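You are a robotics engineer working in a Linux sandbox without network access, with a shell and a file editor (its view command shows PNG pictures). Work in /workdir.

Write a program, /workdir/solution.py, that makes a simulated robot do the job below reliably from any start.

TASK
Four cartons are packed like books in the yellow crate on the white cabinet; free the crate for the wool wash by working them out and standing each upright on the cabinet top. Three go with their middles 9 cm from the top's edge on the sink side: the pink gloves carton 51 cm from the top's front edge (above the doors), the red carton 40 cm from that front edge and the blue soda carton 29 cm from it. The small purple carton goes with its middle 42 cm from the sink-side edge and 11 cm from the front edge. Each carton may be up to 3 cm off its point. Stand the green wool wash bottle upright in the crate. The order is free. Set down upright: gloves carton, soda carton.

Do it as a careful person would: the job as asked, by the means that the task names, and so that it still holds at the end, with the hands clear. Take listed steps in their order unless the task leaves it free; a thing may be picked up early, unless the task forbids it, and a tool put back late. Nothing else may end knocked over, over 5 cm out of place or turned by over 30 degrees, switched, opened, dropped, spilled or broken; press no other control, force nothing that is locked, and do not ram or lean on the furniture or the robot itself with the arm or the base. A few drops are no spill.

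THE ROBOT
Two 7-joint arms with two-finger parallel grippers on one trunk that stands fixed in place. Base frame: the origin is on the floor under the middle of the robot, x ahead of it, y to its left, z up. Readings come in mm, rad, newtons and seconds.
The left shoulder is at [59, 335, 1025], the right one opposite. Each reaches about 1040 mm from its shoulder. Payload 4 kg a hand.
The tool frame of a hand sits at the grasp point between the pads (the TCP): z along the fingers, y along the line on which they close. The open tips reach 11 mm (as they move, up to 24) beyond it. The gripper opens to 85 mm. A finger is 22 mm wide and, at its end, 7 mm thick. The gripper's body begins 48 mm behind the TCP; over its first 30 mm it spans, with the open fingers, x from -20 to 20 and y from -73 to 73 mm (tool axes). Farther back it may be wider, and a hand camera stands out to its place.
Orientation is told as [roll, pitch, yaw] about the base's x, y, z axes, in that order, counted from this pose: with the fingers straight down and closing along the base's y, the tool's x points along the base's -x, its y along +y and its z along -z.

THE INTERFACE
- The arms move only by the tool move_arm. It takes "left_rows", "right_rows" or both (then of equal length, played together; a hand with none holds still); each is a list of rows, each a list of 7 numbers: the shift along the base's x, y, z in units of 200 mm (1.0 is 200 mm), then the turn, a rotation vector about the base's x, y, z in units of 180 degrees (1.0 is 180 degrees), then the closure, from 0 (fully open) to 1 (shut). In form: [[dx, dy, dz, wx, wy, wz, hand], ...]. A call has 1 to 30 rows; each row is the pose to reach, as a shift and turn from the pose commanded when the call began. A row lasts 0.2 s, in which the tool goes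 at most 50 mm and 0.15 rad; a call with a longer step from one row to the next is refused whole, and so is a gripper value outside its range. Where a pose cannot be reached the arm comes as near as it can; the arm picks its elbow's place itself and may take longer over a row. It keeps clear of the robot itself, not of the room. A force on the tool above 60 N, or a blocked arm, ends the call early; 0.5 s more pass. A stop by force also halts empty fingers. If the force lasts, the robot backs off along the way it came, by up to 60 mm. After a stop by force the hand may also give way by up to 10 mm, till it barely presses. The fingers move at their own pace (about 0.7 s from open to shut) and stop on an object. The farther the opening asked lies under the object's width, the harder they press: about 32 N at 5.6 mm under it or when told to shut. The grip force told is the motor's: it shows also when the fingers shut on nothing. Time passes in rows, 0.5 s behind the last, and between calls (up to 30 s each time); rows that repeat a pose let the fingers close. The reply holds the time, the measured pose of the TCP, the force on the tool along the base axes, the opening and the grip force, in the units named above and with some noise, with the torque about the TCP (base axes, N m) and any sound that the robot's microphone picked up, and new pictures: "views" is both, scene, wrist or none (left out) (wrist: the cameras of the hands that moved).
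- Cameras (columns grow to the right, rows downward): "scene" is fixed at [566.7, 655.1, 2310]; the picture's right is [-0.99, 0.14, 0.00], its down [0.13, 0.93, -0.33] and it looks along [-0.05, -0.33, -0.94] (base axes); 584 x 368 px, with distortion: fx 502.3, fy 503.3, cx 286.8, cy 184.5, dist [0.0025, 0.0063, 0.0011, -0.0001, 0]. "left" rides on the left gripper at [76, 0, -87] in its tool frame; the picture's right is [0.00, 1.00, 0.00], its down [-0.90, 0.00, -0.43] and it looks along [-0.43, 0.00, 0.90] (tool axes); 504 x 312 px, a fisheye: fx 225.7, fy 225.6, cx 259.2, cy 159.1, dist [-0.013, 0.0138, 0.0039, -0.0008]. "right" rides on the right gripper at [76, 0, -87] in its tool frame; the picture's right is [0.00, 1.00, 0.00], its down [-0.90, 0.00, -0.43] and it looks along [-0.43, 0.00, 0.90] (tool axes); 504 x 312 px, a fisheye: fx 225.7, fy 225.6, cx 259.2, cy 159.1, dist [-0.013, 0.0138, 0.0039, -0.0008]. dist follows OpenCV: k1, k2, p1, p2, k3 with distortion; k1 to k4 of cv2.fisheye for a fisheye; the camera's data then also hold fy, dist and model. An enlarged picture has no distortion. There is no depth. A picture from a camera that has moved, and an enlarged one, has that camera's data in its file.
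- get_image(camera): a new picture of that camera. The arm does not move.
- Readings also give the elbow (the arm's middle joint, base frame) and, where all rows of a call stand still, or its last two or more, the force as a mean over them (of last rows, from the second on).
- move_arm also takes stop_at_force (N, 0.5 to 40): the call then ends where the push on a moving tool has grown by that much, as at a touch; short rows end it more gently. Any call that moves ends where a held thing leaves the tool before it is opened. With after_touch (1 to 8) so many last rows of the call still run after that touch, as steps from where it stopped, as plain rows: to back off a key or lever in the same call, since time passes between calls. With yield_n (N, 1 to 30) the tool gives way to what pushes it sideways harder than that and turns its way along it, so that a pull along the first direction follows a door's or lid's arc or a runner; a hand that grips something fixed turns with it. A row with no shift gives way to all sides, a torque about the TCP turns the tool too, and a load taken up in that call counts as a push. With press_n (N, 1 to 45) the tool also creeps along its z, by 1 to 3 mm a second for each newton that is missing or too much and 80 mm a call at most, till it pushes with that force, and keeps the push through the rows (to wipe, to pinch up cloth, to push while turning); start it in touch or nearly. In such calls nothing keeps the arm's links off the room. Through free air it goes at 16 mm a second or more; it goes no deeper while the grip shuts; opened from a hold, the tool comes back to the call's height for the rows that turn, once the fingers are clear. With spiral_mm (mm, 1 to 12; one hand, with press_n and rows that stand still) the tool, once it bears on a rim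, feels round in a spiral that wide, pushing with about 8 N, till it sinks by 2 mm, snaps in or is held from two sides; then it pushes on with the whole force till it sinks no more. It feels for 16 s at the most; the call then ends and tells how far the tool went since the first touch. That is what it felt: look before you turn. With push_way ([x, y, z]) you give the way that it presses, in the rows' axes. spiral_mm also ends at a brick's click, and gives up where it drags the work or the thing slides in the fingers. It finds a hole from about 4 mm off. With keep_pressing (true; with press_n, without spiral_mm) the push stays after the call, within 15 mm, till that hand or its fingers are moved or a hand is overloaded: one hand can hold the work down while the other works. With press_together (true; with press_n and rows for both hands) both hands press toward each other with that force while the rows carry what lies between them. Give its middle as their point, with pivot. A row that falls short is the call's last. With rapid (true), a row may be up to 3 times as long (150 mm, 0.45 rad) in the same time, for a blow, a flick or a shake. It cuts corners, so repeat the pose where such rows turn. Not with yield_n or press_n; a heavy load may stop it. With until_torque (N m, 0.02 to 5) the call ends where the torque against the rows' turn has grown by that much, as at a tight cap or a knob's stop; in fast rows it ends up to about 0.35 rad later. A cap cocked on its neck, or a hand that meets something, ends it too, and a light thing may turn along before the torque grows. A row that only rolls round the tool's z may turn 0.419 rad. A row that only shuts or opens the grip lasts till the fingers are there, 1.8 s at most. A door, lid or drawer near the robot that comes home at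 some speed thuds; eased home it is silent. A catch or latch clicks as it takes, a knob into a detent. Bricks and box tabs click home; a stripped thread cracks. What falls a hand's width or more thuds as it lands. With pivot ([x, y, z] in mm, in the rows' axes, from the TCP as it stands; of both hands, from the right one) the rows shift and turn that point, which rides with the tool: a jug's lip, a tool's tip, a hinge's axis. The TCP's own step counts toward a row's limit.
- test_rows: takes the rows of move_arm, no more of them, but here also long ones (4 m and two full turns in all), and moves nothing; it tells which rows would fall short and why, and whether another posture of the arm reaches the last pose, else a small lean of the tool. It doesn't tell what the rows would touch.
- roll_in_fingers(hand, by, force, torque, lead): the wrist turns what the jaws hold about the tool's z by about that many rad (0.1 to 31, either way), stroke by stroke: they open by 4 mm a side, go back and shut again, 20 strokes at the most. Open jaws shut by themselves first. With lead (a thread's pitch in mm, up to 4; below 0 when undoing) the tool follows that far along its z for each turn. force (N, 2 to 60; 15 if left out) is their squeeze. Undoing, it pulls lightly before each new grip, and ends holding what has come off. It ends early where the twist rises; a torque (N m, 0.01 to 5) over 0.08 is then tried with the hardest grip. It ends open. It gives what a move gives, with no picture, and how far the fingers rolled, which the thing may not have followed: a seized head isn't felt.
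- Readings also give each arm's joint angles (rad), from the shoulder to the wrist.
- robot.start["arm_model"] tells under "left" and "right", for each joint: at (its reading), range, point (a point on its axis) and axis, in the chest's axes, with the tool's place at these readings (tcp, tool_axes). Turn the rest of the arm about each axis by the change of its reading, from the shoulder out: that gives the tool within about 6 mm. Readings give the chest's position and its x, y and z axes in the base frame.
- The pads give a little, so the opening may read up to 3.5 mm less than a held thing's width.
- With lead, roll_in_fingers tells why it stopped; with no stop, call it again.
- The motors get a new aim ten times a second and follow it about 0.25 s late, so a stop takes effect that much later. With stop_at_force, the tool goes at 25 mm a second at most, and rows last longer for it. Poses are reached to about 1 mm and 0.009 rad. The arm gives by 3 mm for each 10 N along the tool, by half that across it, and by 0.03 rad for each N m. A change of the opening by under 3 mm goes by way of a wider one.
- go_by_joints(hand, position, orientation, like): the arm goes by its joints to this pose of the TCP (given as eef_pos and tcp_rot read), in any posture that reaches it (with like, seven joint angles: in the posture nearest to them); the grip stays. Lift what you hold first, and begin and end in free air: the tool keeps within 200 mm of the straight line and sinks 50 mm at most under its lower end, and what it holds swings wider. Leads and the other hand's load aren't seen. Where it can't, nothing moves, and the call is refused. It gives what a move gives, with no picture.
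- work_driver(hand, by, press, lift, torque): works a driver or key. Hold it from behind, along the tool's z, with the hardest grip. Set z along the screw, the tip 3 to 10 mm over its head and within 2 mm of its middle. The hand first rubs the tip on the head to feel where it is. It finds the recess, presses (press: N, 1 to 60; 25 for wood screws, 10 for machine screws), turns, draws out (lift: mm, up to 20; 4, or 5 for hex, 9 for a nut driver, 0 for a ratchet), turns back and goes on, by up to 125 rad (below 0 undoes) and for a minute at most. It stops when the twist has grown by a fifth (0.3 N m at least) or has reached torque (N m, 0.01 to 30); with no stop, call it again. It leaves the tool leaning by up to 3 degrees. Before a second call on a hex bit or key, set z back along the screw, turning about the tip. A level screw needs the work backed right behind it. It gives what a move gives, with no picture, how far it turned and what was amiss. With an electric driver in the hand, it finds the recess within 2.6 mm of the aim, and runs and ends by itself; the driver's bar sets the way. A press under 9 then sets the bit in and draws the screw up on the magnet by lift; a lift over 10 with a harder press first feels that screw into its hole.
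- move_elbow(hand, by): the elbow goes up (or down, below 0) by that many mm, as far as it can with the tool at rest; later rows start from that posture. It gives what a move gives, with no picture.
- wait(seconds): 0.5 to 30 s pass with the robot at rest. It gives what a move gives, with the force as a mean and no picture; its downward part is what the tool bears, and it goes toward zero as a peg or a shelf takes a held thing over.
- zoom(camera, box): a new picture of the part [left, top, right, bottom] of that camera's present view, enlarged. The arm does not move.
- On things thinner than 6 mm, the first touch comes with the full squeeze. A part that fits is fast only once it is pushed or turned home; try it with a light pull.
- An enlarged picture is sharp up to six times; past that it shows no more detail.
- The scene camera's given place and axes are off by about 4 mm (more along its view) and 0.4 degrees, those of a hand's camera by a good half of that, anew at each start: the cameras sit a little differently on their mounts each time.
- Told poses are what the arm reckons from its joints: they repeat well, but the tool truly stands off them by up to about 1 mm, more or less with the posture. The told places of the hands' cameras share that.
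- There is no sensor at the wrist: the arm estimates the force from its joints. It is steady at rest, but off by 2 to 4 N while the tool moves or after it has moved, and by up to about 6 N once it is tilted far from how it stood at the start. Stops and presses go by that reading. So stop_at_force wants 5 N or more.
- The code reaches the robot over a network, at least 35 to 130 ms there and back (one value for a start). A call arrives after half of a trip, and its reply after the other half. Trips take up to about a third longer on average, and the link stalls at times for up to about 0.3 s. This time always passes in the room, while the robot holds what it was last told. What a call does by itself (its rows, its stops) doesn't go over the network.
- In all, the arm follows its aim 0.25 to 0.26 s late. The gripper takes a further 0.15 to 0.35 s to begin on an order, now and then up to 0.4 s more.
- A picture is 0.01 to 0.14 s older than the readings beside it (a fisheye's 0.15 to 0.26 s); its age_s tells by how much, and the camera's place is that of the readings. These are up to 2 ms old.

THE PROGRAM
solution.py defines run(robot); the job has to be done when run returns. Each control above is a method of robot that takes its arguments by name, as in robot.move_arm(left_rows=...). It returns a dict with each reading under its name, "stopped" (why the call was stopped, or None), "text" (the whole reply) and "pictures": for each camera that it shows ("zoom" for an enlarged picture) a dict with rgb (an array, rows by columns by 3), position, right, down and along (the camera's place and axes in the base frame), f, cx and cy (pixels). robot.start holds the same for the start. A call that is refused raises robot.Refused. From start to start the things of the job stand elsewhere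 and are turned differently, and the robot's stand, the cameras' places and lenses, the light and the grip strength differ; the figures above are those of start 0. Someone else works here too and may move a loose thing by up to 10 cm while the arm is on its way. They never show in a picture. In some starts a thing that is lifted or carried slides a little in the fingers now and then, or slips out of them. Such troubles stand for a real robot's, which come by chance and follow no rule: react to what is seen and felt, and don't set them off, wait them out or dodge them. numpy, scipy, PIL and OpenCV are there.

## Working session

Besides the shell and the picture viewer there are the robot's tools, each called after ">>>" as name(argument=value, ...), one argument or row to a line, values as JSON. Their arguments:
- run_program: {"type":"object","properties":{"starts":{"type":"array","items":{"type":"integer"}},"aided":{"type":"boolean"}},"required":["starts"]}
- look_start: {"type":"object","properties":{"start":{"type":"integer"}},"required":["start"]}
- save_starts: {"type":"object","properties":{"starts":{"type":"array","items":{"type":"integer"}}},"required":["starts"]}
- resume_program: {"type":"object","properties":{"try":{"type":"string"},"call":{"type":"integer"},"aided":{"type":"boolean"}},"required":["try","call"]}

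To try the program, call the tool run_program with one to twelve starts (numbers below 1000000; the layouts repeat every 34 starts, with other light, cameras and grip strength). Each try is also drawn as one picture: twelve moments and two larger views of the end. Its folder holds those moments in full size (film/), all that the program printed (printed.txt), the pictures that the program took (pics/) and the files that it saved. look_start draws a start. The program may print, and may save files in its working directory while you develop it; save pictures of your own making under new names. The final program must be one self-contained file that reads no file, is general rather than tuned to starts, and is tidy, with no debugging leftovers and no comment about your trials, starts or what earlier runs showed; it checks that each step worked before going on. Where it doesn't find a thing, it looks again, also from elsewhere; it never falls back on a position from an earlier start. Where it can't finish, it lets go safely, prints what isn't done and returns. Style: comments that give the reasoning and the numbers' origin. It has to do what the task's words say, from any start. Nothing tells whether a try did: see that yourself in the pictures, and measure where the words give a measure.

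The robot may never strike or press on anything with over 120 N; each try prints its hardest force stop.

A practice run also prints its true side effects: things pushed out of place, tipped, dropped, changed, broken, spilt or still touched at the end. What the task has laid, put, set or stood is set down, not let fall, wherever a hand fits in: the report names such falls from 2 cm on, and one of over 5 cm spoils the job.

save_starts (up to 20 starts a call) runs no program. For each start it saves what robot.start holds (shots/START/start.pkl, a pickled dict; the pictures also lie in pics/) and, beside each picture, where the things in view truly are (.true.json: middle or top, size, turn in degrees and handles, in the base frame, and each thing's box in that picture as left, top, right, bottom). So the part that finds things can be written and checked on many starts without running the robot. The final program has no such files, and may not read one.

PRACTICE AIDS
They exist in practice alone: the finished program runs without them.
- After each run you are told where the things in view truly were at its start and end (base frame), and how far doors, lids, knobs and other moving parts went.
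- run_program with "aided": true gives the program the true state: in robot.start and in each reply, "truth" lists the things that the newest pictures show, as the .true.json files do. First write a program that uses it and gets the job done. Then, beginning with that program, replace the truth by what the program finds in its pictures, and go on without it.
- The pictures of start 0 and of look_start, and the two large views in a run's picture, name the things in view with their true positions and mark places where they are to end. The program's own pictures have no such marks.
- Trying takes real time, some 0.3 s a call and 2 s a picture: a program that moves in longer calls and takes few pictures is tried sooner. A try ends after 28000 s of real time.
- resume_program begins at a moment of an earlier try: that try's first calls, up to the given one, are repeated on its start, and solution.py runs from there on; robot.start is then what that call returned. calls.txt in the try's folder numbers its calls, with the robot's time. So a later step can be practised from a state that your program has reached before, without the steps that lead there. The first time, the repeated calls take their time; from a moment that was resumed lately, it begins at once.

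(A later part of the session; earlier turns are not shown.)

```bash
cd /workdir && cat src/c_plan.py src/d_world.py
```

```text
# ------------------------------------------------------------------ planning
# A pose of a hand is [x, y, z, heading, tilt]. The fingers close level and across the heading.
# At tilt 0 they point down, at 90 along the heading, with the camera on the upper side.

WRIST, FOREARM, UPPER_ARM = 309.0, 314.0, 421.0     # lengths in the robot's arm model
RISE = np.array([0.0, 0.0, 1.0, 0.0, 0.0])          # 1 mm up, as a change of pose
SWING = np.array([1.0, 1.0, 1.0, 2.5, 3.5])         # about how far the hand's parts move, per unit
ROOMY = 30.0      # more clearance than this brings nothing
SAG = 15.0        # kept free under a carried thing, as it may slide in the fingers
# The arm's own weight (N) as it acts at the elbow, the wrist and the TCP, and the most moment
# (N mm) that the shoulder motor holds. At full stretch that leaves under 1 kg for a load.
OWN_WEIGHT, SHOULDER_MOMENT = (18.9, 21.0, 10.8), 37200.0
# The robot's camera mast, and the beam that carries its arms.
TRUNK = [disc(80, 0, 1900), block(-100, 130, -470, 470, 0, 900)]


def tool_axes(poses):
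    heading, tilt = np.moveaxis(np.radians(np.asarray(poses)[..., 3:]), -1, 0)
    ahead = np.stack([np.cos(heading), np.sin(heading), 0 * heading], axis=-1)
    sin, cos = np.sin(tilt)[..., None], np.cos(tilt)[..., None]
    return np.stack([cos * ahead + sin * UP, np.cross(ahead, UP), sin * ahead - cos * UP], axis=-1)


def tip_reach(gap):
    """How far the fingertips stand beyond the TCP; they swing forward as they close."""
    return float(np.interp(gap, [0, 40, 60, 85], [24, 22.3, 20, 11]))


def hand_balls(gap):
    """Balls that cover the hand, as rows of x, y, z (tool axes) and radius."""
    tip, pad = tip_reach(gap), gap / 2
    finger = [(x, pad + 3.5, tip - 4, 4) for x in (-7, 7)]
    finger += [(x, pad + 6.5, tip - z, 6.5) for x in (-4.5, 4.5) for z in (13, 22, 31)]
    finger += [(0, pad + 16, tip - 50, 14), (0, pad / 2 + 37, tip / 2 - 56, 14),
               (0, pad / 3 + 46, -75, 14), (0, 25, -70, 23), (55, 24, -153, 22)]
    body = [(0, 0, -70, 23), (-36, 0, -100, 26), (52, 0, -110, 18), (80, 0, -100, 24),
            (0, 0, -115, 38), (0, 0, -150, 42)]
    body += [(0, 0, z, 48) for z in (-190, -230, -270, -WRIST)]
    return np.array(finger + [(x, -y, z, r) for x, y, z, r in finger] + body, float)


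def probe_points(thing):
    """Points that stand for a thing in a clearance test: its foot closely, the rest sparsely."""
    _, half, radius = thing.slabs[0]
    foot = grid(*(np.linspace(-side, side, int(side / 6) + 1) for side in half[:2]), 0.0)
    core = np.clip(foot, radius - half, half - radius) * [1, 1, 0]
    beyond = np.linalg.norm(foot - core, axis=1, keepdims=True)
    foot = core + (foot - core) * np.minimum(1, radius / (beyond + 1e-9))
    return np.vstack([foot, thing.skin(45)[0]]) @ thing.turn.T + thing.place


class Reach:
    """The shape of one arm, with a given opening and load, among given obstacles."""

    def __init__(self, shoulder, gap, obstacles=(), load=None, weight=0.0, ground=None):
        self.shoulder, self.obstacles = shoulder, obstacles
        self.weights = np.add(OWN_WEIGHT, [0, 0, weight + 1.5])    # 1.5 N are kept in hand
        self.load = np.zeros((0, 3)) if load is None else load     # points in tool axes
        self.ground = ground                                       # what a load should stay over
        self.hand = np.vstack([hand_balls(gap), np.pad(self.load, ((0, 0), (0, 1)))])

    def shape(self, poses):
        """Middles and radii of the balls, and how many mm of reach are to spare."""
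        axes = tool_axes(poses)
        wrist = poses[:, :3] - WRIST * axes[:, :, 2]
        span = np.linalg.norm(wrist - self.shoulder, axis=1, keepdims=True)
        along = (wrist - self.shoulder) / span
        upward = UP - along * along[:, 2:]
        upward /= np.linalg.norm(upward, axis=1, keepdims=True) + 1e-9
        run = (span ** 2 + UPPER_ARM ** 2 - FOREARM ** 2) / (2 * span)
        bend = np.sqrt(np.maximum(UPPER_ARM ** 2 - run ** 2, 0))
        forearm = self.shoulder + run * along + bend * upward - wrist
        # The elbow is taken to be up. The arm may swing it aside, so the balls grow toward it.
        parts = np.linspace(0.2, 1, 5)
        middles = np.hstack([poses[:, None, :3] + self.hand[:, :3] @ axes.transpose(0, 2, 1),
                             wrist[:, None] + parts[:, None] * forearm[:, None]])
        radii = np.hstack([np.tile(self.hand[:, 3], (len(poses), 1)), 48 + 0.3 * bend * parts])
        # Limits: the elbow stretched or folded, the wrist's 2 rad of bend, the shoulder's strength.
        levers = np.stack([wrist + forearm, wrist, poses[:, :3]], axis=1) - self.shoulder
        moment = np.linalg.norm(self.weights @ levers[..., :2], axis=1)
        wrist_bend = np.arccos(np.clip(-(forearm * axes[:, :, 2]).sum(axis=1) / FOREARM, -1, 1))
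        spare = np.min([728 - span[:, 0], span[:, 0] - 270, (1.98 - wrist_bend) * 150,
                        (SHOULDER_MOMENT - moment) / self.weights.sum()], axis=0)
        return middles, radii, spare

    def room(self, poses):
        """For each pose the least clearance (far below 0 if out of reach), and the spare reach."""
        middles, radii, spare = self.shape(poses)
        gaps = [obstacle.distance(middles, radii + ROOMY) - radii for obstacle in self.obstacles]
        # The arm keeps its elbow clear of the robot by itself, so there only the hand counts.
        gaps.append(slab_distance(middles[:, :len(self.hand)], TRUNK) - self.hand[:, 3])
        least = np.min([gap.min(axis=1) for gap in gaps], axis=0)
        return np.minimum(least, ROOMY + 20 * np.minimum(spare, 0)), spare

    def price(self, poses, need):
        """The cost of a mm of travel at each pose: more where it is tight or a fall is bad."""
        clear, spare = self.room(poses)
        price = 1 + ((ROOMY - clear) / 7) ** 2 + 3 * ramp(spare, 25, 0)
        if self.ground is not None:
            load = poses[:, :3] + tool_axes(poses) @ self.load.mean(axis=0)
            price += np.maximum(load[:, 2] - TOP - 100, 0) / 100
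            load[:, 2] = TOP - 100
            price += 3 * ramp(self.ground.distance(load), -50, 0)
        return np.where(clear < need(poses), np.inf, price)

    def path_costs(self, paths, need):
        """Costs of paths with equally many corners, sampled every 10 mm or closer."""
        total = np.zeros(len(paths))
        for starts, ends in zip(paths.transpose(1, 0, 2), paths.transpose(1, 0, 2)[1:]):
            lengths = np.linalg.norm((ends - starts) * SWING, axis=1)
            poses = np.linspace(starts, ends, int(lengths.max() / 10) + 2)
            prices = self.price(poses.reshape(-1, 5), need).reshape(len(poses), -1)
            total += prices.mean(axis=0) * (lengths + 1)
        return total

    def route(self, start, goal):
        """Corners of a cheap, clear path between two poses, or None.

        A roadmap of random poses is searched; its edges are tested only as paths ask for them.
        """
        ends = np.array([start, goal])
        at_ends = self.room(ends)[0]

        def need(poses):
            """12 mm of clearance; less close to an end that has less itself."""
            away = np.linalg.norm((poses[:, None] - ends) * SWING, axis=-1)
            return np.minimum(12, (at_ends - 2 + 0.1 * away).min(axis=1))

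        if at_ends[1] < 2 or at_ends[0] < -15:
            return None
        straight = np.linalg.norm((goal - start) * SWING) + 1
        if self.path_costs(ends[None], need)[0] < 1.3 * straight:
            return ends
        # A load keeps its tilt; an empty hand may lean.
        spread = np.array([130, 150, 0, 30, 0 if len(self.load) else 15])
        random = np.random.default_rng(0)
        low, high = ends.min(axis=0) - spread, ends.max(axis=0) + spread + 200 * RISE
        # The poses lie above the straight line, round both ends, along the line, and all about.
        nodes = np.vstack([
            ends, *(np.linspace(start, goal, 6) + rise * RISE for rise in (0, 40, 80, 130, 190)),
            np.repeat(ends, 60, axis=0) + random.normal(0, 0.25, (120, 5)) * (spread + 80 * RISE),
            np.linspace(start, goal, 400) + random.normal(0, 0.4, (400, 5)) * spread
            + random.uniform(-1, 1, (400, 1)) * np.maximum(abs(goal - start) * RISE, 60 * RISE),
            random.uniform(low, high, (500, 5))])
        prices = self.price(nodes, need)
        nodes, prices = nodes[np.isfinite(prices)], prices[np.isfinite(prices)]
        lengths = np.linalg.norm((nodes[:, None] - nodes) * SWING, axis=-1) + 1
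        near = lengths <= np.sort(lengths, axis=1)[:, min(18, len(nodes) - 1), None]
        costs = np.where(near | near.T, lengths * (prices[:, None] + prices) / 2, 0)
        tested = np.zeros_like(near)
        while True:
            before = dijkstra(costs, indices=0, return_predecessors=True)[1]
            if before[1] < 0:
                return None
            path = [1]
            while path[0]:
                path.insert(0, before[path[0]])
            edges = np.array([edge for edge in zip(path, path[1:]) if not tested[edge]])
            if not len(edges):
                return self.smooth(nodes[path], need, spread, random)
            a, b = edges.T
            costs[a, b] = costs[b, a] = np.nan_to_num(self.path_costs(nodes[edges], need), posinf=0)
            tested[a, b] = tested[b, a] = True

    def smooth(self, path, need, spread, random):
        """Drops corners that aren't needed and moves the others to where the path is cheaper."""
        for size in (0.25, 0.15, 0.08):
            index = 1
            while index < len(path) - 1:
                trials = np.tile(path[index - 1:index + 2], (14, 1, 1))
                trials[1, 1] = trials[0, ::2].mean(axis=0)
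                trials[2:, 1] += random.normal(0, size, (12, 5)) * (spread + 100 * RISE)
                costs = self.path_costs(trials, need)
                if costs[1] < 1.03 * costs.min():
                    path = np.delete(path, index, axis=0)
                else:
                    path[index] = trials[np.argmin(costs), 1]
                    index += 1
        return path


# ------------------------------------------------------------ grasps and plans

# The tallest carton can be pinched above its neighbours; each one taken then frees the next.
ORDER = ("pink", "blue", "red", "purple", "bottle")

COLLAR = 48.0            # width of the collar under the wool wash's cap, where it is held
COLLAR_DEPTH = 53.0      # from the cap's top to just under that collar
EASING = 12.0            # a lift that takes most of a thing's weight off the top while it slides

# Where a thing may go, the cost of each spot, and the heading that it should have there, if any.
Aim = namedtuple("Aim", "spots costs askew", defaults=[None])
Plan = namedtuple("Plan", "cost side grasp depth release")


def grip_width(thing):
    return thing.size[1] if thing.carton else COLLAR


def open_width(thing):
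    """The opening on the way in: room for the cameras' error, yet slim among the neighbours."""
    return grip_width(thing) + (20 if thing.carton else 30)


def full_depth(thing, tilt):
    """How far under a thing's top the pads go: a carton must stay clear of the fingers' links."""
    if not thing.carton:
        return COLLAR_DEPTH
    return min(40.0, 49 * np.cos(np.radians(tilt)) - 9 * np.sin(np.radians(tilt)))


def grasp_pose(thing, heading, tilt, depth):
    """The pose with the pads at the thing's middle, their lowest corner `depth` under its top."""
    if thing.carton:
        heading += wrap(thing.yaw - heading, 180)
    tip, sin, cos = tip_reach(grip_width(thing)), np.sin(np.radians(tilt)), np.cos(np.radians(tilt))
    # The part of a pad that bears lies round a point 14 mm from the tip; a pad is 22 mm wide.
    x, y, z = thing.top - (tip - 14) * sin * about_z(heading)[:, 0]
    return np.array([x, y, z - depth + tip * cos + 11 * sin, heading, tilt])


def backed(poses, distance):
    """The poses drawn back along the fingers."""
    moved = np.array(poses)
    moved[..., :3] -= distance * tool_axes(poses)[..., 2]
    return moved


def stand_off(thing, poses):
    """Where the open fingers are just clear: above a carton, in front of the bottle's cap."""
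    return poses + 55 * RISE if thing.carton else backed(poses, 55)


def in_tool(pose, points):
    return (points - pose[:3]) @ tool_axes(pose)


def carried(thing, grasp, pose):
    """Where a thing taken at one pose of the hand is at another."""
    turn = tool_axes(pose) @ tool_axes(grasp).T
    return thing.at(pose[:3] + turn @ (thing.place - grasp[:3]), turn @ thing.turn)


def tightness(clear, spare):
    """A cost for a pose at which the hand works; infinite where it would touch or can't reach."""
    cost = 400 / (np.maximum(clear, 0) + 4) + 8 * ramp(spare, 35, 0)
    return np.where((clear > 2) & (spare > 0), cost, np.inf)


class World:
    """Where everything is thought to be, and what the arms could do there."""

    def __init__(self, shoulders):
        self.shoulders = shoulders
        self.things = catalogue()
        self.top = Thing("top", [block(0, TOP_SIZE[0], 0, TOP_SIZE[1], -200, 0)])
        self.fixed = []

    def set_top(self, corner, turn):
        self.top = self.top.at(corner, turn)
        self.fixed = [fixture.at(corner, turn) for fixture in fixtures()]

    def overhead(self):
        """The fixtures that can hide a thing from a camera above them."""
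        return [fixture.balls(50) for fixture in self.fixed if fixture.low[2] > 400]

    def on_top(self, from_front, from_sink):
        return self.top.place + self.top.turn @ [from_front, from_sink, 0.0]

    def grid_on_top(self, from_front, from_sink):
        return self.top.place + grid(from_front, from_sink, 0) @ self.top.turn.T

    def others(self, key):
        return [thing for name, thing in self.things.items()
                if name != key and thing.place is not None]

    def obstacles(self, key=None, shut_crate=False):
        """All but one thing. To a load in transit the crate is a solid block."""
        found = self.fixed + self.others(key)
        if shut_crate:
            found = [Thing(each.name, each.outline).at(each.place, each.turn) for each in found]
        return found

    def in_crate(self, points):
        crate = self.things["crate"]
        local = (points - crate.place) @ crate.turn
        return np.all(np.abs(local[..., :2]) < crate.high[:2], axis=-1)

    def floor_at(self, points):
        return TOP + FLOOR * self.in_crate(points)

    def miss(self, key):
        """How far a carton's middle is from its point."""
        return np.linalg.norm((self.things[key].middle - self.on_top(*GOALS[key]))[:2])

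    def in_place(self, key):
        """Whether a thing is known to be where the task wants it. 8 mm are kept back for errors."""
        thing = self.things[key]
        if thing.place is None:
            return False
        return self.miss(key) < GOAL_TOLERANCE - 8 if thing.carton else self.in_crate(thing.place)

    def spots_round(self, point, reach, step):
        """Places to stand on, in the crate or beside it, near a point."""
        spots = point + grid(*[np.arange(-reach, reach + 1, step)] * 2, 0)
        spots[:, 2] = self.floor_at(spots)
        return spots

    def all_spots(self):
        """Places to stand on all over the top."""
        spots = self.grid_on_top(range(30, 600, 22), range(30, 800, 22))
        spots[:, 2] = self.floor_at(spots)
        return spots

    def packed(self):
        """The cartons that are in the crate, or yet to be found there."""
        return [key for key in ORDER[:4]
                if self.things[key].place is None or self.in_crate(self.things[key].place)]

    def bearing(self, side, point):
        x, y = (point - self.shoulders[side])[:2]
        return np.degrees(np.arctan2(y, x))

    def goal(self, key):
        """The spots at which the task wants a thing."""
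        if key == "bottle":
            crate, offsets = self.things["crate"], grid((-20, 0, 20), (-30, 0, 30), 0)
            return Aim(crate.place + offsets @ crate.turn.T, np.linalg.norm(offsets, axis=1) / 10)
        # Up to half of the tolerance may be spent on room; the rest is for the measuring error.
        offsets = np.vstack([[0, 0, 0], 7 * about_z(np.arange(0, 360, 90))[:, :, 0],
                             14 * about_z(np.arange(0, 360, 45))[:, :, 0]])
        # The points in the row are closer together than the cartons are long, so the two nearer
        # ones stand askew like parked cars, which also leaves room for the fingers between them.
        return Aim(self.on_top(*GOALS[key]) + offsets, np.linalg.norm(offsets, axis=1) ** 2 / 25,
                   65 if key in ("red", "blue") else None)

    def out_of_the_way(self):
        """Spots for the wool wash that are close to it, but well back from the cartons' row."""
        offsets = grid(range(380, 561, 20), range(240, 321, 20), 0)
        spots = self.top.place + offsets @ self.top.turn.T
        return Aim(spots, np.linalg.norm(spots - self.things["bottle"].place, axis=1) / 25
                   + 8 * ramp(offsets[:, 1], 280, 230))

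    def anywhere_near(self, key, avoided):
        """Spots all over the top, the nearer to the thing the better, but not the avoided ones."""
        spots = self.grid_on_top(range(80, 541, 65), range(80, 721, 65))
        for place in avoided:
            spots = spots[np.linalg.norm((spots - place)[:, :2], axis=1) > 100]
        return Aim(spots, np.linalg.norm(spots - self.things[key].place, axis=1) / 10)

    def finger_room(self, key, side, gap, poses):
        """The hand's clearance from all but the thing, open and closed: closing tips go deeper."""
        return np.min([Reach(self.shoulders[side], width, self.obstacles(key)).room(poses)[0]
                       for width in (gap, grip_width(self.things[key]))], axis=0)

    def grasps(self, key):
        """Ways to take an upright thing: cost, side, pose and depth of each."""
        thing, found = self.things[key], []
        packed = thing.carton and self.in_crate(thing.place)
        for side, shoulder in self.shoulders.items():
            bearing = self.bearing(side, thing.place)
            if thing.carton:
                ways = itertools.product([bearing], range(0, 60, 5))
            else:
                ways = itertools.product(bearing + np.arange(-55, 56, 5), range(40, 86, 5))
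            poses = np.array([grasp_pose(thing, *way, full_depth(thing, way[1])) for way in ways])
            arm = Reach(shoulder, open_width(thing), self.obstacles(key))
            # In the crate the neighbours only limit the depth, but the arm must be able to go high.
            lifted = [poses + rise * RISE for rise in ((200,) if packed else (0, EASING))]
            clear, spare = np.min([*map(arm.room, (stand_off(thing, poses), *lifted))], axis=0)
            too_far = np.maximum(-Reach(shoulder, 0, weight=thing.weight).room(poses)[1], 0)
            costs = (tightness(clear, spare) + 0.2 * too_far + 0.06 * np.abs(poses[:, 3] - bearing)
                     + 0.15 * np.abs(poses[:, 4] - (10 if thing.carton else 60)))
            for index in np.argsort(costs)[:min(12, np.isfinite(costs).sum())]:
                depth = full_depth(thing, poses[index, 4])
                rises = np.arange(0, depth - 11 if packed else 1)
                column = poses[index] + np.outer(rises, RISE)
                free = self.finger_room(key, side, open_width(thing), column) > 3.5
                if free.any():
                    rise = rises[free][0]
                    found.append((costs[index] - 0.5 * min(depth - rise, 32), side,
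                                  poses[index] + rise * RISE, depth - rise))
        return found

    def release(self, key, side, hold, aim):
        """The cost and pose of the best way to stand a thing, held at the given pose, on an aim."""
        thing = self.things[key]
        bearing = self.bearing(side, aim.spots[np.argmin(aim.costs)])
        headings = bearing - np.sign(self.shoulders[side][1]) * np.arange(-40, 81, 10)
        points = probe_points(thing)
        foot = np.append(thing.place[:2], points[:, 2].min())
        poses = np.array([[*(np.append(spot[:2], self.floor_at(spot))
                             + about_z(heading - hold[3]) @ (hold[:3] - foot)), heading, hold[4]]
                          for spot in aim.spots for heading in headings])
        # The load's foot is raised, so that what it is to stand on doesn't count as in the way.
        points[:, 2] = np.maximum(points[:, 2], foot[2] + ROOMY + FLOOR)
        shape = self.shoulders[side], open_width(thing) - 6, self.obstacles(key)
        loaded = Reach(*shape, in_tool(hold, points), thing.weight)
        costs = tightness(*np.min([loaded.room(poses), loaded.room(poses + 45 * RISE),
                                   Reach(*shape).room(stand_off(thing, poses))], axis=0))
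        costs += np.repeat(aim.costs, len(headings))
        if aim.askew:
            costs += 0.3 * np.abs(np.abs(poses[:, 3]) - aim.askew)
        else:
            costs += 0.06 * np.abs(poses[:, 3] - bearing)
        return costs.min(), poses[np.argmin(costs)]

    def plans(self, key, aim):
        """Ways to take a thing and stand it on an aim, the cheapest first."""
        found = []
        for cost, side, grasp, depth in self.grasps(key):
            more, release = self.release(key, side, grasp, aim)
            if np.isfinite(more):
                found.append(Plan(cost + more, side, grasp, depth, release))
        return sorted(found, key=lambda plan: plan.cost)

    def bottle_in_the_way(self, keys):
        """Whether the wool wash costs one of these cartons the room it needs at its point."""
        trial = copy.copy(self)
        trial.things = dict(self.things)
        for key in keys:
            plans = trial.plans(key, trial.goal(key))
            if not plans:
                point = self.on_top(*GOALS[key]) + 50 * UP
                return self.things["bottle"].distance(point[None])[0] < 120
            _, side, grasp, _, release = plans[0]
            thing = trial.things[key] = carried(trial.things[key], grasp, release)
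            arm = Reach(self.shoulders[side], open_width(thing), [self.things["bottle"]],
                        in_tool(release, probe_points(thing)))
            if arm.room(np.array([release, stand_off(thing, release)]))[0].min() < 15:
                return True
        return False

    def loosening(self, key, side, hold, depth):
        """For a carton held by its very top: the sideways shift that makes most room for slim-set
        fingers to go `depth` deeper, or None if no shift is enough."""
        thing = self.things[key]
        shifts = np.outer(np.outer(range(15), [1, -1]), np.append(tool_axes(hold)[:, 1], [0, 0]))
        points = probe_points(thing)
        points[:, 2] = np.maximum(points[:, 2], thing.place[2] + 20)
        play = np.min([other.distance(points + shifts[:, None, :3]).min(axis=1)
                       for other in self.others(key)], axis=0)
        play = np.minimum.accumulate(play.reshape(-1, 2)).ravel()     # each way, up to a touch
        deeper = hold + shifts - depth * RISE
        room = np.minimum(self.finger_room(key, side, grip_width(thing) + 5, deeper), 3)
        room[play < min(1, play[0])] = -np.inf
        # A neighbour that is only brushed by a finger leans a little and comes back.
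        return shifts[np.argmax(room)] if room.max() > -3 else None

    def look_pose(self, key, side, pose):
        """A pose as far behind the stand-off as there is room, with the thing well in view."""
        thing = self.things[key]
        start = stand_off(thing, pose)
        paths = np.array([np.linspace(start, backed(start, back) + rise * RISE, 8)
                          for back in (80, 40, 0) for rise in (20, 0)])
        arm = Reach(self.shoulders[side], open_width(thing), self.obstacles(key))
        clear = arm.room(paths.reshape(-1, 5))[0].reshape(len(paths), -1).min(axis=1)
        return paths[np.argmax(clear >= min(12, clear[-1] - 1)), -1]

    def free_route(self, side, gap, start, goal, other_arm):
        return Reach(self.shoulders[side], gap, self.obstacles() + [other_arm]).route(start, goal)

    def drawn_in(self, key, side, hold):
        """Where the arm is strong enough to lift a held thing: the pose itself, or else the best
        one to which it can slide the thing along the top. None if there is no such pose."""
        thing = self.things[key]
        points = probe_points(thing)
        points[:, 2] = np.maximum(points[:, 2], thing.place[2] + ROOMY)
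        shape = self.shoulders[side], grip_width(thing), self.obstacles(key), in_tool(hold, points)
        ways = about_z(self.bearing(side, hold[:3]) + np.arange(120.0, 241, 10))[:, :, 0]
        lengths = np.arange(0, 200, 5)
        poses = hold + np.pad((ways[:, None] * lengths[:, None]).reshape(-1, 3), ((0, 0), (0, 2)))
        lifted = Reach(*shape, thing.weight).room(poses + 30 * RISE)[1].reshape(len(ways), -1)
        if lifted[0, 0] > 0:
            return hold
        clear = Reach(*shape).room(poses + EASING * RISE)[0].reshape(len(ways), -1)
        # Where the thing starts out close to something, it only has to get away from it.
        clear += max(8 - clear[0, 0], 0) * ramp(lengths, 80, 0)
        on_the_way = np.minimum.accumulate(clear, axis=1)
        costs = tightness((clear + on_the_way) / 2, lifted) + lengths / 5
        costs[on_the_way < 4] = np.inf
        return poses[np.argmin(costs)] if np.isfinite(costs.min()) else None

    def carry_route(self, key, side, hold, release, other_arm):
        """A path for a held thing, from above where it is lifted to above the release."""
        thing, lift_off = self.things[key], self.drawn_in(key, side, hold)
        if lift_off is None:
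            return None
        points = probe_points(thing)
        points[:, 2] -= SAG * ((points - thing.place) @ thing.turn[:, 2] < 1)
        shape = self.shoulders[side], grip_width(thing)
        obstacles, load = self.obstacles(key, shut_crate=True), in_tool(hold, points)
        arm, ends = Reach(*shape, obstacles + [other_arm], load, thing.weight, self.top), []
        for pose in (lift_off, release):
            # In the crate the way is straight up or down, past the rim and the other cartons.
            beside = [other for other in obstacles
                      if self.in_crate(pose[:3]) and self.in_crate(other.place)]
            poses = pose + np.arange(0, 260, 3)[:, None] * RISE
            lowest = np.argmax(Reach(*shape, beside + [self.top], load).room(poses)[0] > 14)
            # Where there is room it stays straight until a thing that dropped would be out of the
            # fingers, or their sideways move would tip it over.
            poses = poses[lowest:max(lowest, int(full_depth(thing, hold[4]) + 20) // 3) + 1]
            clear = np.minimum.accumulate(arm.room(poses)[0])
            ends.append(poses[clear >= min(clear[0], 16) - 1][-1])
        return arm.route(*ends)
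```

```bash
cd /workdir && cat src/e_arm.py src/f_eyes.py
```

```text
# ------------------------------------------------------------------ the arms

ZERO_AXES = np.diag([-1.0, 1.0, -1.0])     # the tool's axes where tcp_rot reads zero
FULL_GAP = 85.0
# Strides in mm a row. The turn per row is a fifth of that in degrees: 7 at most, of 8.6 allowed.
TRAVEL, CARRY, CAREFUL, FEELING = 35.0, 24.0, 12.0, 4.0


def strides(pose, corners, stride, slow_below):
    """The rows' poses on a way through corners, at half stride round each and below a height."""
    poses = []
    for corner in corners:
        start, change, done = pose, corner - pose, 0.0
        length = max(np.linalg.norm(change[:3]), 5 * np.linalg.norm(change[3:]))
        while done < length and np.abs(change).max() > 1:
            slow = done == 0 or done > length - stride or pose[2] < slow_below
            done = min(done + (stride / 2 if slow else stride), length)
            pose = start + change * done / length
            poses.append(pose)
    return np.array(poses)


class Arm:
    """One arm: its readings, and its moves along poses."""

    def __init__(self, robot, readings, side):
        self.robot, self.readings, self.side = robot, readings, side
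        self.model = robot.start["arm_model"][side]
        self.shoulder = np.add(readings["chest position"], self.model["point"][1])
        self.asked = FULL_GAP      # the opening that every row repeats

    def read(self, name):
        return np.array(self.readings[f"{self.side}_{name}"], float)

    @property
    def axes(self):
        return Rotation.from_euler("xyz", self.read("tcp_rot")).as_matrix() @ ZERO_AXES

    @property
    def pose(self):
        axes = self.axes
        angles = np.arctan2([axes[0, 1], axes[2, 0]], [-axes[1, 1], -axes[2, 2]])
        return np.append(self.read("eef_pos"), np.degrees(angles))

    def body(self):
        """The hand and both links, as something that is in the way."""
        hand = hand_balls(FULL_GAP)
        middles, elbow = self.read("eef_pos") + hand[:, :3] @ self.axes.T, self.read("elbow")
        links = [np.linspace(middles[-1], elbow, 6), np.linspace(elbow, self.shoulder, 8)]
        return Balls(np.vstack([middles, *links]), np.append(hand[:, 3], [55] * 14))

    def own(self, pose):
        """A pose that is given for the left arm, mirrored if this is the right one."""
        return np.array(pose, float) * (1 if self.side == "left" else [1, -1, 1, -1, 1])

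    def is_at(self, pose):
        return np.linalg.norm((self.pose - pose) * SWING) < 15

    def rows(self, shifts, turns):
        """The argument for move_arm, from shifts in mm and rotation vectors in rad."""
        closure = np.full(len(shifts), 1 - self.asked / FULL_GAP)
        rows = np.column_stack([shifts / 200, turns / np.pi, closure])
        return {f"{self.side}_rows": rows.tolist()}

    def rows_to(self, poses):
        return self.rows(poses[:, :3] - self.read("eef_pos"),
                         Rotation.from_matrix(tool_axes(poses) @ self.axes.T).as_rotvec())

    def play(self, rows, **options):
        """One call of move_arm. Returns why it was stopped, or None."""
        try:
            self.readings.update(self.robot.move_arm(**rows, **options))
        except self.robot.Refused as refusal:
            raise Stuck(f"a move was refused: {refusal}") from refusal
        return self.readings["stopped"]

    def can_follow(self, corners):
        """Whether the arm's joints allow the whole path, starting from where it is."""
        reply = self.robot.test_rows(**self.rows_to(np.array(corners[:30])))
        return "would fall short" not in reply["text"]

    def follow(self, corners, stride, slow_below=0.0, **options):
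        """Goes through the poses. Returns why it was stopped, or None."""
        poses = strides(self.pose, corners, stride, slow_below)
        for first in range(0, len(poses), 30):
            part = poses[first:first + 30]
            stopped = self.play(self.rows_to(part), **options)
            if stopped:
                return stopped
            lag = part[-1:, :3] - self.read("eef_pos")
            if "stop_at_force" in options and np.linalg.norm(lag) > 5:
                # The stretched arm is so soft that it can be held up before the force has grown.
                return self.play(self.rows(-lag, 0 * lag)) or "the tool was held up"
            if not self.is_at(part[-1]):
                raise Stuck(f"the {self.side} arm did not get to where it was sent")
        return None

    def go(self, corners, stride=TRAVEL):
        """A move through free air, on which no stop is expected."""
        stopped = self.follow(corners, stride)
        if stopped:
            raise Stuck(stopped)

    def set_gap(self, gap):
        self.asked = gap
        self.play(self.rows(np.zeros((1, 3)), np.zeros((1, 3))))

    def holds(self, thing):
        """Empty fingers go on to the opening asked, and there the motor's force falls away."""
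        return (self.read("finger_gap") > grip_width(thing) - 3.5
                and self.read("gripper_force") > 2.5)

    def unfold(self):
        """From the start, with the fingers down: up, and the camera round to the far side."""
        still, shares = np.zeros((12, 3)), np.linspace(0, 1, 13)[1:, None]
        # 1220 mm is above all that stands near the front edge.
        rise = max(1220 - self.read("eef_pos")[2], 0)
        # The half turn goes the way that brings the last joint back toward its middle.
        roll = -np.pi * np.sign(self.model["axis"][6][2] * self.read("joint angles")[6])
        stopped = (self.play(self.rows(shares[1::2] * rise * UP, still[1::2]))
                   or self.play(self.rows(still, shares * roll * UP)))
        if stopped:
            raise Stuck(stopped)

    def swing_to(self, pose, posture):
        """Goes by the joints, for high poses only. Unlike rows, this ends in a known posture."""
        orientation = Rotation.from_matrix(tool_axes(pose) @ ZERO_AXES).as_euler("xyz")
        try:
            self.readings.update(self.robot.go_by_joints(
                hand=self.side, position=pose[:3].tolist(), orientation=orientation.tolist(),
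                like=posture))
        except self.robot.Refused:
            self.go([pose])
        if not self.is_at(pose):
            raise Stuck(f"the {self.side} arm did not get to where it was sent")


# ------------------------------------------------- keeping the model up to date

class Unsure(Stuck):
    """Trouble that may come from a wrong model of the room, and so calls for a new look round."""


def convincing(evidence, thing):
    """Whether enough of a fitted thing shows its colour, and little of it plain background."""
    support = evidence.support(thing)
    return support.shown > 0.2 and support.denied < 0.35


class Eyes:
    """Takes pictures and enters what they show into the world."""

    def __init__(self, robot, arms, world):
        self.robot, self.arms, self.world, self.things = robot, arms, world, world.things

    def look(self, *cameras):
        views = [View(self.robot.get_image(camera=name)["pictures"][name]) for name in cameras]
        for name, view in zip(cameras, views):
            view.hide([arm.body() for arm in self.arms if arm.side != name] + self.world.overhead())
        return views

    def search(self, key, views, spots):
        """Looks for a thing standing on any of the spots. Returns whether it was found."""
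        thing, others = self.things[key], self.world.others(key)
        evidence = Evidence(thing, views, others)
        turns = about_z(np.arange(0.0, 360 if thing.carton else 180, 30))
        fit = evidence.search(spots + thing.high[2] / 2 * UP, turns, others)
        found = convincing(evidence, fit)
        if found:
            self.things[key] = fit
        return found

    def find_room(self, views):
        """Finds the big things, then the top round the crate, then the wool wash on the top."""
        self.things.update(catalogue())
        within_reach = grid(np.arange(300, 1000, 30), np.arange(-450, 800, 30), TOP)
        # In glare the jug looks as pale as the ammonia, so each is sought with the other known.
        for key in ("jug", "ammonia", "jug", "crate"):
            if not self.search(key, views, within_reach):
                return False
        corner, turn, edges_shown = find_top(views, self.things["crate"])
        if edges_shown < 0.6:
            return False
        self.world.set_top(corner, turn)
        for view in views:
            view.hide(self.world.overhead())
        return self.search("bottle", views, self.world.all_spots())

    def find_packed(self, keys, views):
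        """Finds these cartons in the crate. Returns whether all were; if not, nothing changes."""
        crate, before = self.things["crate"], dict(self.things)
        inside = crate.place + grid(range(-60, 61, 15), range(-110, 111, 10), FLOOR) @ crate.turn.T
        self.things.update({key: catalogue()[key] for key in keys})
        found = all(self.search(key, views, inside) for key in keys)
        if not found:
            self.things.update(before)
        return found

    def locate(self, key, views):
        """Measures a thing from close by. If it isn't there, it is sought within 15 cm."""
        for attempt in range(2):
            thing = self.things[key]
            evidence = Evidence(thing, views, self.world.others(key), unhidden=thing.carton)
            fit = evidence.refine(thing, 6, 6, step=4, rounds=22).thing
            if convincing(evidence, fit):
                self.things[key] = fit
                return
            if attempt or not self.search(key, views, self.world.spots_round(thing.place, 150, 15)):
                raise Unsure(f"the {thing.name} is not seen standing near its last place")

    def gone(self, key, views):
        """Whether a thing's place shows more background than its white print can account for."""
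        thing = self.things[key]
        return Evidence(thing, views, self.world.others(key)).support(thing).denied > 0.65

    def fallen(self, key, views):
        """Whether a thing that was found standing fits better still as lying on its broad side."""
        thing = self.things[key]
        evidence = Evidence(thing, views, self.world.others(key))
        turns = about_z(np.arange(0, 360, 30)) @ Rotation.from_rotvec([np.pi / 2, 0, 0]).as_matrix()
        spots = self.world.spots_round(thing.place, 200, 25) + thing.size[1] / 2 * UP
        lying, standing = (evidence.agreement(fit.place[None], fit.turn[None], 6)
                           for fit in (evidence.search(spots, turns), thing))
        return lying[0] > standing[0]

    def notice_moves(self, views, busy=None):
        """Follows the free-standing things that are clearly no longer where they were.

        White labels look like background too, so a new place must explain clearly more colour.
        """
        packed = self.world.packed()
        for key in [key for key in self.things if key != busy and key not in packed]:
            thing = self.things[key]
            evidence = Evidence(thing, views, self.world.others(key))
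            # Which end of a carton is the white one may not have shown yet.
            old = max((evidence.support(thing.at(thing.place, about_z(half) @ thing.turn))
                       for half in (0.0, 180.0)), key=lambda support: support.area)
            spots = self.world.spots_round(thing.place, 120, 20)
            if old.denied < 0.2 or not self.search(key, views, spots):
                continue
            fit = self.things[key]
            shift = np.linalg.norm(fit.place - thing.place)
            if shift < 25 or evidence.support(fit).area < 1.25 * old.area:
                self.things[key] = thing
            elif key == "crate":     # the cartons in it have gone along
                turn = about_z(wrap(fit.yaw - thing.yaw, 180))
                for inner in set(packed) - {busy}:
                    carton = self.things[inner]
                    self.things[inner] = carton.at(fit.place + turn @ (carton.place - thing.place),
                                                   turn @ carton.turn)
```

```bash
cd /workdir && cat src/g_grip.py src/h_job.py
```

```text
# ------------------------------------------------------------ a thing in the hand

class Grip:
    """Moves a held thing together with its model, and watches that it stays in the fingers."""

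    def __init__(self, arm, key, eyes):
        self.arm, self.key, self.eyes, self.world = arm, key, eyes, eyes.world
        self.lost = False
        self.taken, self.taken_at = self.thing, arm.pose
        self.imprint = Imprint(self.thing, *eyes.look(arm.side)) if self.thing.carton else None

    @property
    def thing(self):
        return self.world.things[self.key]

    @property
    def height(self):
        """How far the thing's lowest point is above what lies under it."""
        return probe_points(self.thing)[:, 2].min() - self.world.floor_at(self.thing.place)

    def slide(self):
        """Measures how far a carton has moved in the fingers, and moves its model with it.

        The bottle's plain round neck shows nothing of the kind; for it the finger gap has to do.
        """
        expected = carried(self.taken, self.taken_at, self.arm.pose)
        if self.imprint:
            self.world.things[self.key] = self.imprint.find(expected, self.arm.axes[:, 1],
                                                            *self.eyes.look(self.arm.side))
        return np.linalg.norm(self.thing.top - expected.top)

    def carry(self, corners, stride, slow_below=0.0, **options):
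        """Takes the thing through the poses. Returns whether a touch it felt for ended the move."""
        hold = self.arm.pose
        try:
            stopped = self.arm.follow(corners, stride, slow_below, **options) or ""
        finally:
            self.world.things[self.key] = carried(self.thing, hold, self.arm.pose)
        if "left the tool" in stopped or not self.arm.holds(self.thing):
            self.lost = True
            raise Stuck(f"the {self.thing.name} slipped out of the fingers")
        if "blocked" in stopped:     # perhaps too heavy this far out: draw it in further next time
            self.thing.weight += 1.0
        if stopped and not options:
            raise Stuck(stopped)
        return bool(stopped)

    def haul(self, route):
        """Carries the thing along a route. If it slips out from under 100 mm it can still land
        upright, but only if it isn't moving fast; so the pace is halved there."""
        self.carry(route, CARRY, slow_below=self.arm.pose[2] - self.height + 100)

    def route_to(self, aim, other_arm):
        """The path to above the aim's best spot."""
        cost, release = self.world.release(self.key, self.arm.side, self.arm.pose, aim)
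        route = self.world.carry_route(self.key, self.arm.side, self.arm.pose, release, other_arm)
        if not np.isfinite(cost) or route is None:
            raise Stuck(f"no clear way for the {self.thing.name}")
        return route

    def lift(self, route):
        """Slides the thing to under the route's start if need be, and tries the grip with a short
        lift, from which the thing can still be put back."""
        hold, rise = self.arm.pose, route[0, 2] - self.arm.pose[2]
        under = route[0] - rise * RISE
        corners = [under + min(rise, 40) * RISE]
        if np.linalg.norm((under - hold)[:2]) > 2:
            corners[:0] = hold + EASING * RISE, under + EASING * RISE
        self.carry(corners, CAREFUL)
        if self.slide() > 9 or self.thing.lean > 6:
            raise Stuck(f"the {self.thing.name} has slid in the fingers")

    def set_down(self):
        """Lowers the thing until it is felt to stand."""
        if self.height > 35:
            self.carry([self.arm.pose - (self.height - 25) * RISE], CARRY)
        for force in (6, 9):       # a stop in mid-air may be the drift of the force reading
            way = max(self.height, 0) + 10
            touched = self.carry([self.arm.pose - way * RISE], FEELING, stop_at_force=force)
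            if touched and self.height < 5:
                return
        if self.height > 5:        # felt early: it has slid down in the fingers, or met something
            self.slide()
        if self.height > 15:
            raise Stuck(f"something is under the {self.thing.name}")

    def put_anywhere(self, other_arm):
        """After trouble: stands the thing straight down if it is low, else on the nearest free
        spot. If no spot will do, it is at least lowered onto what is under it."""
        failed = []
        for elsewhere in (self.height > 50, True, True, False):
            if self.lost or self.height <= 5:
                return
            try:
                if elsewhere:
                    self.haul(self.route_to(self.world.anywhere_near(self.key, failed), other_arm))
                return self.set_down()
            except Stuck:
                failed.append(self.thing.place)


# ------------------------------------------------------------------- the job

# Pairs of poses above everything on the cabinet, from which the hands' cameras survey it.
VIEWPOINTS = np.array([[[400, 330, 1260, -20, 35], [400, -240, 1260, 15, 35]],
                       [[430, 330, 1340, -25, 68], [430, -240, 1300, 25, 68]],
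                       [[400, 520, 1340, -35, 60], [420, -40, 1330, 5, 60]],
                       [[420, 120, 1330, -5, 60], [400, -440, 1310, 35, 60]]], float)
READY = [500, 40, 1300, -25, 45]     # where the left arm begins each piece of work
# Joint angles, the same for both arms: drawn back, and ready; each with the elbow up.
# Rows let the elbow wander, and joints 1 and 3 would wind up to their ends without a fresh start.
DRAWN_BACK = [0.2, -0.3, 0, 1.6, -0.2, 1.3, 0.3]
READY_POSTURE = [0.85, 0.05, 0, 1.3, 0.2, 1.05, -0.3]

# The opening asked lies this far under a thing's width. 4.6 mm gives about 15 N, which the three
# light cartons bear uncrushed; the soda and the bottle weigh 1 kg each and get the full grip.
SQUEEZE = {"pink": 4.6, "red": 4.6, "purple": 4.6, "blue": 8.0, "bottle": 8.0}
MOST_TRIES = 6


class Job:
    def __init__(self, robot):
        readings = dict(robot.start)
        self.arms = {side: Arm(robot, readings, side) for side in ("left", "right")}
        self.world = World({side: arm.shoulder for side, arm in self.arms.items()})
        self.things = self.world.things
        self.eyes = Eyes(robot, self.arms.values(), self.world)
        self.tried = {key: [] for key in ORDER}     # the plans of the attempts so far

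    # ---- moving the empty hands

    def other(self, arm):
        return next(other for other in self.arms.values() if other is not arm)

    def travel(self, arm, pose):
        route = self.world.free_route(arm.side, arm.asked, arm.pose, pose, self.other(arm).body())
        if route is None:
            raise Stuck(f"no clear way for the {arm.side} arm")
        arm.go(route[1:])

    def swing(self, arm, pose, posture):
        """Goes to a high pose by the joints, after rising clear of the things on a planned path."""
        if arm.pose[2] < 1250 or arm.pose[0] > READY[0] + 20:
            self.travel(arm, arm.own(READY))
        arm.swing_to(pose, posture)

    def park(self, arm):
        """Puts an arm beside the work and in front of it, its camera toward the cabinet."""
        middle = self.world.top.place[1] + 210       # between the row of cartons and the purple one
        aside = np.clip(410 + middle * np.sign(arm.shoulder[1]), 330, 560)
        pose = arm.own([330, aside, 1300, -25, 55])
        if not arm.is_at(pose):
            self.swing(arm, pose, DRAWN_BACK)

    def park_both(self):
        """The hand that is further in draws back first."""
        for arm in sorted(self.arms.values(), key=lambda arm: -arm.pose[0]):
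            self.park(arm)

    def make_ready(self, arm):
        self.park(self.other(arm))
        self.swing(arm, arm.own(READY), READY_POSTURE)

    # ---- looking for things

    def look_round(self):
        """Takes both hands from viewpoint to viewpoint, and yields all the views so far."""
        views = []
        for number, poses in enumerate(VIEWPOINTS):
            # The hand that goes further out moves first and makes room for the other.
            moves = sorted(zip(self.arms.values(), poses), key=lambda move: -abs(move[1][1]))
            for arm, pose in moves:
                arm.swing_to(pose, DRAWN_BACK)
            views += self.eyes.look("left", "right")
            if number:
                views += self.eyes.look("scene")
                yield views

    def look_into_crate(self, views):
        """The cartons hide each other from afar, so a hand looks at them from above."""
        crate = self.things["crate"]
        arm = self.arms["right" if crate.place[1] < 100 else "left"]
        self.make_ready(arm)
        for offset in ([-50, 0, 290], [-70, -60, 300], [-70, 60, 300]):
            self.travel(arm, np.append(crate.place + offset, [0, 35]))
            views = views + self.eyes.look(arm.side)
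            if self.eyes.find_packed(self.world.packed(), views):
                return
        raise Stuck("the cartons were not all found in the crate")

    def survey(self):
        for arm in self.arms.values():
            arm.unfold()
        for views in self.look_round():
            if self.eyes.find_room(views):
                return self.look_into_crate(views)
        raise Stuck("the cabinet top and the things on it were not all found")

    def find_again(self, key):
        """Searches the whole top for a thing, and checks the places of the others on the way."""
        self.park_both()
        for views in self.look_round():
            self.eyes.notice_moves(views, key)
            found = self.eyes.search(key, views, self.world.all_spots())
            if found and not self.eyes.fallen(key, views):
                return
        self.things[key] = catalogue()[key]
        raise Stuck(f"the {self.things[key].name} is not seen standing anywhere")

    # ---- moving one thing

    def choose(self, key, aim):
        """The best plan with clear paths that the joints allow, and the way to its look pose."""
        def cost(plan):
            """A plan like one that has been tried before counts as worse."""
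            return plan.cost + sum(3 * ramp(np.abs(plan.grasp - old.grasp)[3:].sum(), 15, 0)
                                   for old in self.tried[key] if old.side == plan.side)

        thing, arm = self.things[key], None
        for plan in sorted(self.world.plans(key, aim), key=cost)[:12]:
            if arm is not self.arms[plan.side]:
                arm = self.arms[plan.side]
                self.make_ready(arm)
            body = self.other(arm).body()
            carry = self.world.carry_route(key, arm.side, plan.grasp, plan.release, body)
            if carry is None:
                continue
            look_pose = self.world.look_pose(key, arm.side, plan.grasp)
            way_in = self.world.free_route(arm.side, open_width(thing), arm.pose, look_pose, body)
            if way_in is None:
                continue
            if arm.can_follow([*way_in[1:], plan.grasp, *carry, plan.release]):
                return plan, way_in[1:]
        raise Unsure(f"no clear way to move the {thing.name}")

    def unchanged(self, before):
        """Whether all things are so near their former poses that a plan for those still holds."""
        return all(np.linalg.norm(thing.place - before[key].place) < 12
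                   and (not thing.carton or abs(wrap(thing.yaw - before[key].yaw, 180)) < 10)
                   for key, thing in self.things.items())

    def approach(self, key, aim):
        """Brings an open hand to the stand-off, looking on the way. Returns the arm and plan."""
        for _ in range(4):
            plan, way_in = self.choose(key, aim)
            arm, planned_for = self.arms[plan.side], dict(self.things)
            arm.asked = open_width(self.things[key])
            arm.go(way_in)
            views = self.eyes.look(arm.side)
            self.eyes.notice_moves(views + self.eyes.look(self.other(arm).side, "scene"), key)
            self.eyes.locate(key, views)
            if self.unchanged(planned_for):
                thing = self.things[key]
                arm.go([stand_off(thing, grasp_pose(thing, *plan.grasp[3:], plan.depth))], CARRY)
                self.eyes.locate(key, views + self.eyes.look(arm.side))
                if self.unchanged(planned_for):
                    return arm, plan
        raise Stuck(f"the {self.things[key].name} does not stay put")

    def grasp(self, arm, key, way, depth):
        """Goes in at this heading and tilt, feeling for anything in the way, and takes hold."""
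        thing = self.things[key]
        pose = grasp_pose(thing, *way, depth)
        for force in (8, 12):      # the force reading drifts by some newtons: one stop may be false
            if not arm.follow([pose], FEELING + 1, stop_at_force=force):
                break
        if np.linalg.norm(arm.pose[:3] - pose[:3]) > 6:
            raise Stuck(f"the fingers met something on the way to the {thing.name}")
        arm.set_gap(grip_width(thing) - SQUEEZE[key])
        if not arm.holds(thing) or arm.read("finger_gap") > grip_width(thing) + 5:
            raise Stuck(f"the fingers did not close on the {thing.name} as expected")
        # The pads have centred the thing between them, and squared a carton.
        across = arm.axes[:, 1]
        shift = across * (across @ (arm.pose[:3] - thing.top))
        twist = wrap(arm.pose[3] - thing.yaw, 180) if thing.carton else 0.0
        self.things[key] = thing.at(thing.place + shift, about_z(thing.yaw + twist))
        return Grip(arm, key, self.eyes)

    def loosen(self, grip, more):
        """Eases a carton that is held by its very top away from its neighbour, so that the fingers
        can go that much deeper, and opens them slimly. Returns whether that was possible."""
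        arm, hold = grip.arm, grip.arm.pose
        shift = self.world.loosening(grip.key, arm.side, hold, more)
        if shift is None:
            return False
        if shift.any():
            grip.carry([hold + 6 * RISE, hold + shift + 6 * RISE], CAREFUL / 2)
            grip.set_down()
        arm.set_gap(grip_width(grip.thing) + 5)
        return True

    def deliver(self, grip, aim):
        """Lifts the thing, carries it over the aim, checks that all is as planned and lowers it."""
        other = self.other(grip.arm)
        route = grip.route_to(aim(), other.body())
        grip.lift(route)
        for _ in range(3):
            grip.haul(route)
            grip.slide()
            planned_for = dict(self.things)
            self.eyes.notice_moves(self.eyes.look(other.side, "scene"), grip.key)
            if self.unchanged(planned_for):
                return grip.set_down()
            route = grip.route_to(aim(), other.body())
        raise Stuck(f"the place for the {grip.thing.name} does not stay clear")

    def let_go(self, arm, key):
        """Opens the fingers, draws the hand back and looks where the thing stands."""
        thing, pose = self.things[key], arm.pose
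        # Between the cartons in the crate there is only room for a slim opening.
        arm.set_gap(grip_width(thing) + 5 if key in self.world.packed() else open_width(thing) - 6)
        self.things[key] = thing.at(np.append(thing.place[:2], self.world.floor_at(thing.place)),
                                    about_z(thing.yaw))
        arm.go([stand_off(thing, pose)], CAREFUL)
        views = self.eyes.look(arm.side)
        arm.go([self.world.look_pose(key, arm.side, pose)], CARRY)
        self.eyes.locate(key, views + self.eyes.look(arm.side))

    def move(self, key, aim):
        """Takes a thing and stands it where `aim()` says. Whatever happens, the hand ends empty."""
        arm, plan = self.approach(key, aim())
        if key not in self.undone():     # the close look shows it in place after all
            return
        self.tried[key].append(plan)
        try:
            grip = self.grasp(arm, key, plan.grasp[3:], plan.depth)
            # A thing may slide some 15 mm in the fingers on its way; a grip should outlast that.
            depth = full_depth(grip.thing, plan.grasp[4])
            if plan.depth < 26 and self.loosen(grip, depth - plan.depth):
                grip = self.grasp(arm, key, arm.pose[3:], depth)
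            try:
                self.deliver(grip, aim)
            except Stuck:
                grip.put_anywhere(self.other(arm).body())
                raise
        finally:
            self.let_go(arm, key)

    # ---- the whole

    def undone(self):
        return [key for key in ORDER if not self.world.in_place(key)]

    def stand_back(self):
        """Takes both hands clear and looks over the cabinet once more."""
        self.park_both()
        views = self.eyes.look("left", "right", "scene")
        self.eyes.notice_moves(views)
        for key in [key for key in ORDER if self.eyes.gone(key, views)]:
            self.find_again(key)

    def work(self):
        self.survey()
        tries = Counter()

        def open_steps():
            return [key for key in self.undone() if tries[key] < MOST_TRIES]

        while open_steps():
            key, row = open_steps()[0], [key for key in open_steps() if key in ORDER[:3]]
            aim = partial(self.world.goal, key)
            if tries["bottle"] < MOST_TRIES / 2 and self.world.bottle_in_the_way(row):
                key, aim = "bottle", self.world.out_of_the_way
            tries[key] += 1
            try:
                self.move(key, aim)
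            except Stuck as trouble:
                print(f"Trouble: {trouble}.")
                if isinstance(trouble, Unsure):
                    self.find_again(key)
                if key in self.world.packed():
                    self.look_into_crate([])
            if not open_steps():
                self.stand_back()


def run(robot):
    job = Job(robot)
    try:
        job.work()
    except (Stuck, robot.Refused) as trouble:
        print(f"Stopped: {trouble}.")
    left = [job.things[key].name for key in job.undone()]
    print(f"Not done: {', '.join(left)}." if left else
          "Done: the cartons stand at their points and the wool wash in the crate.")
```

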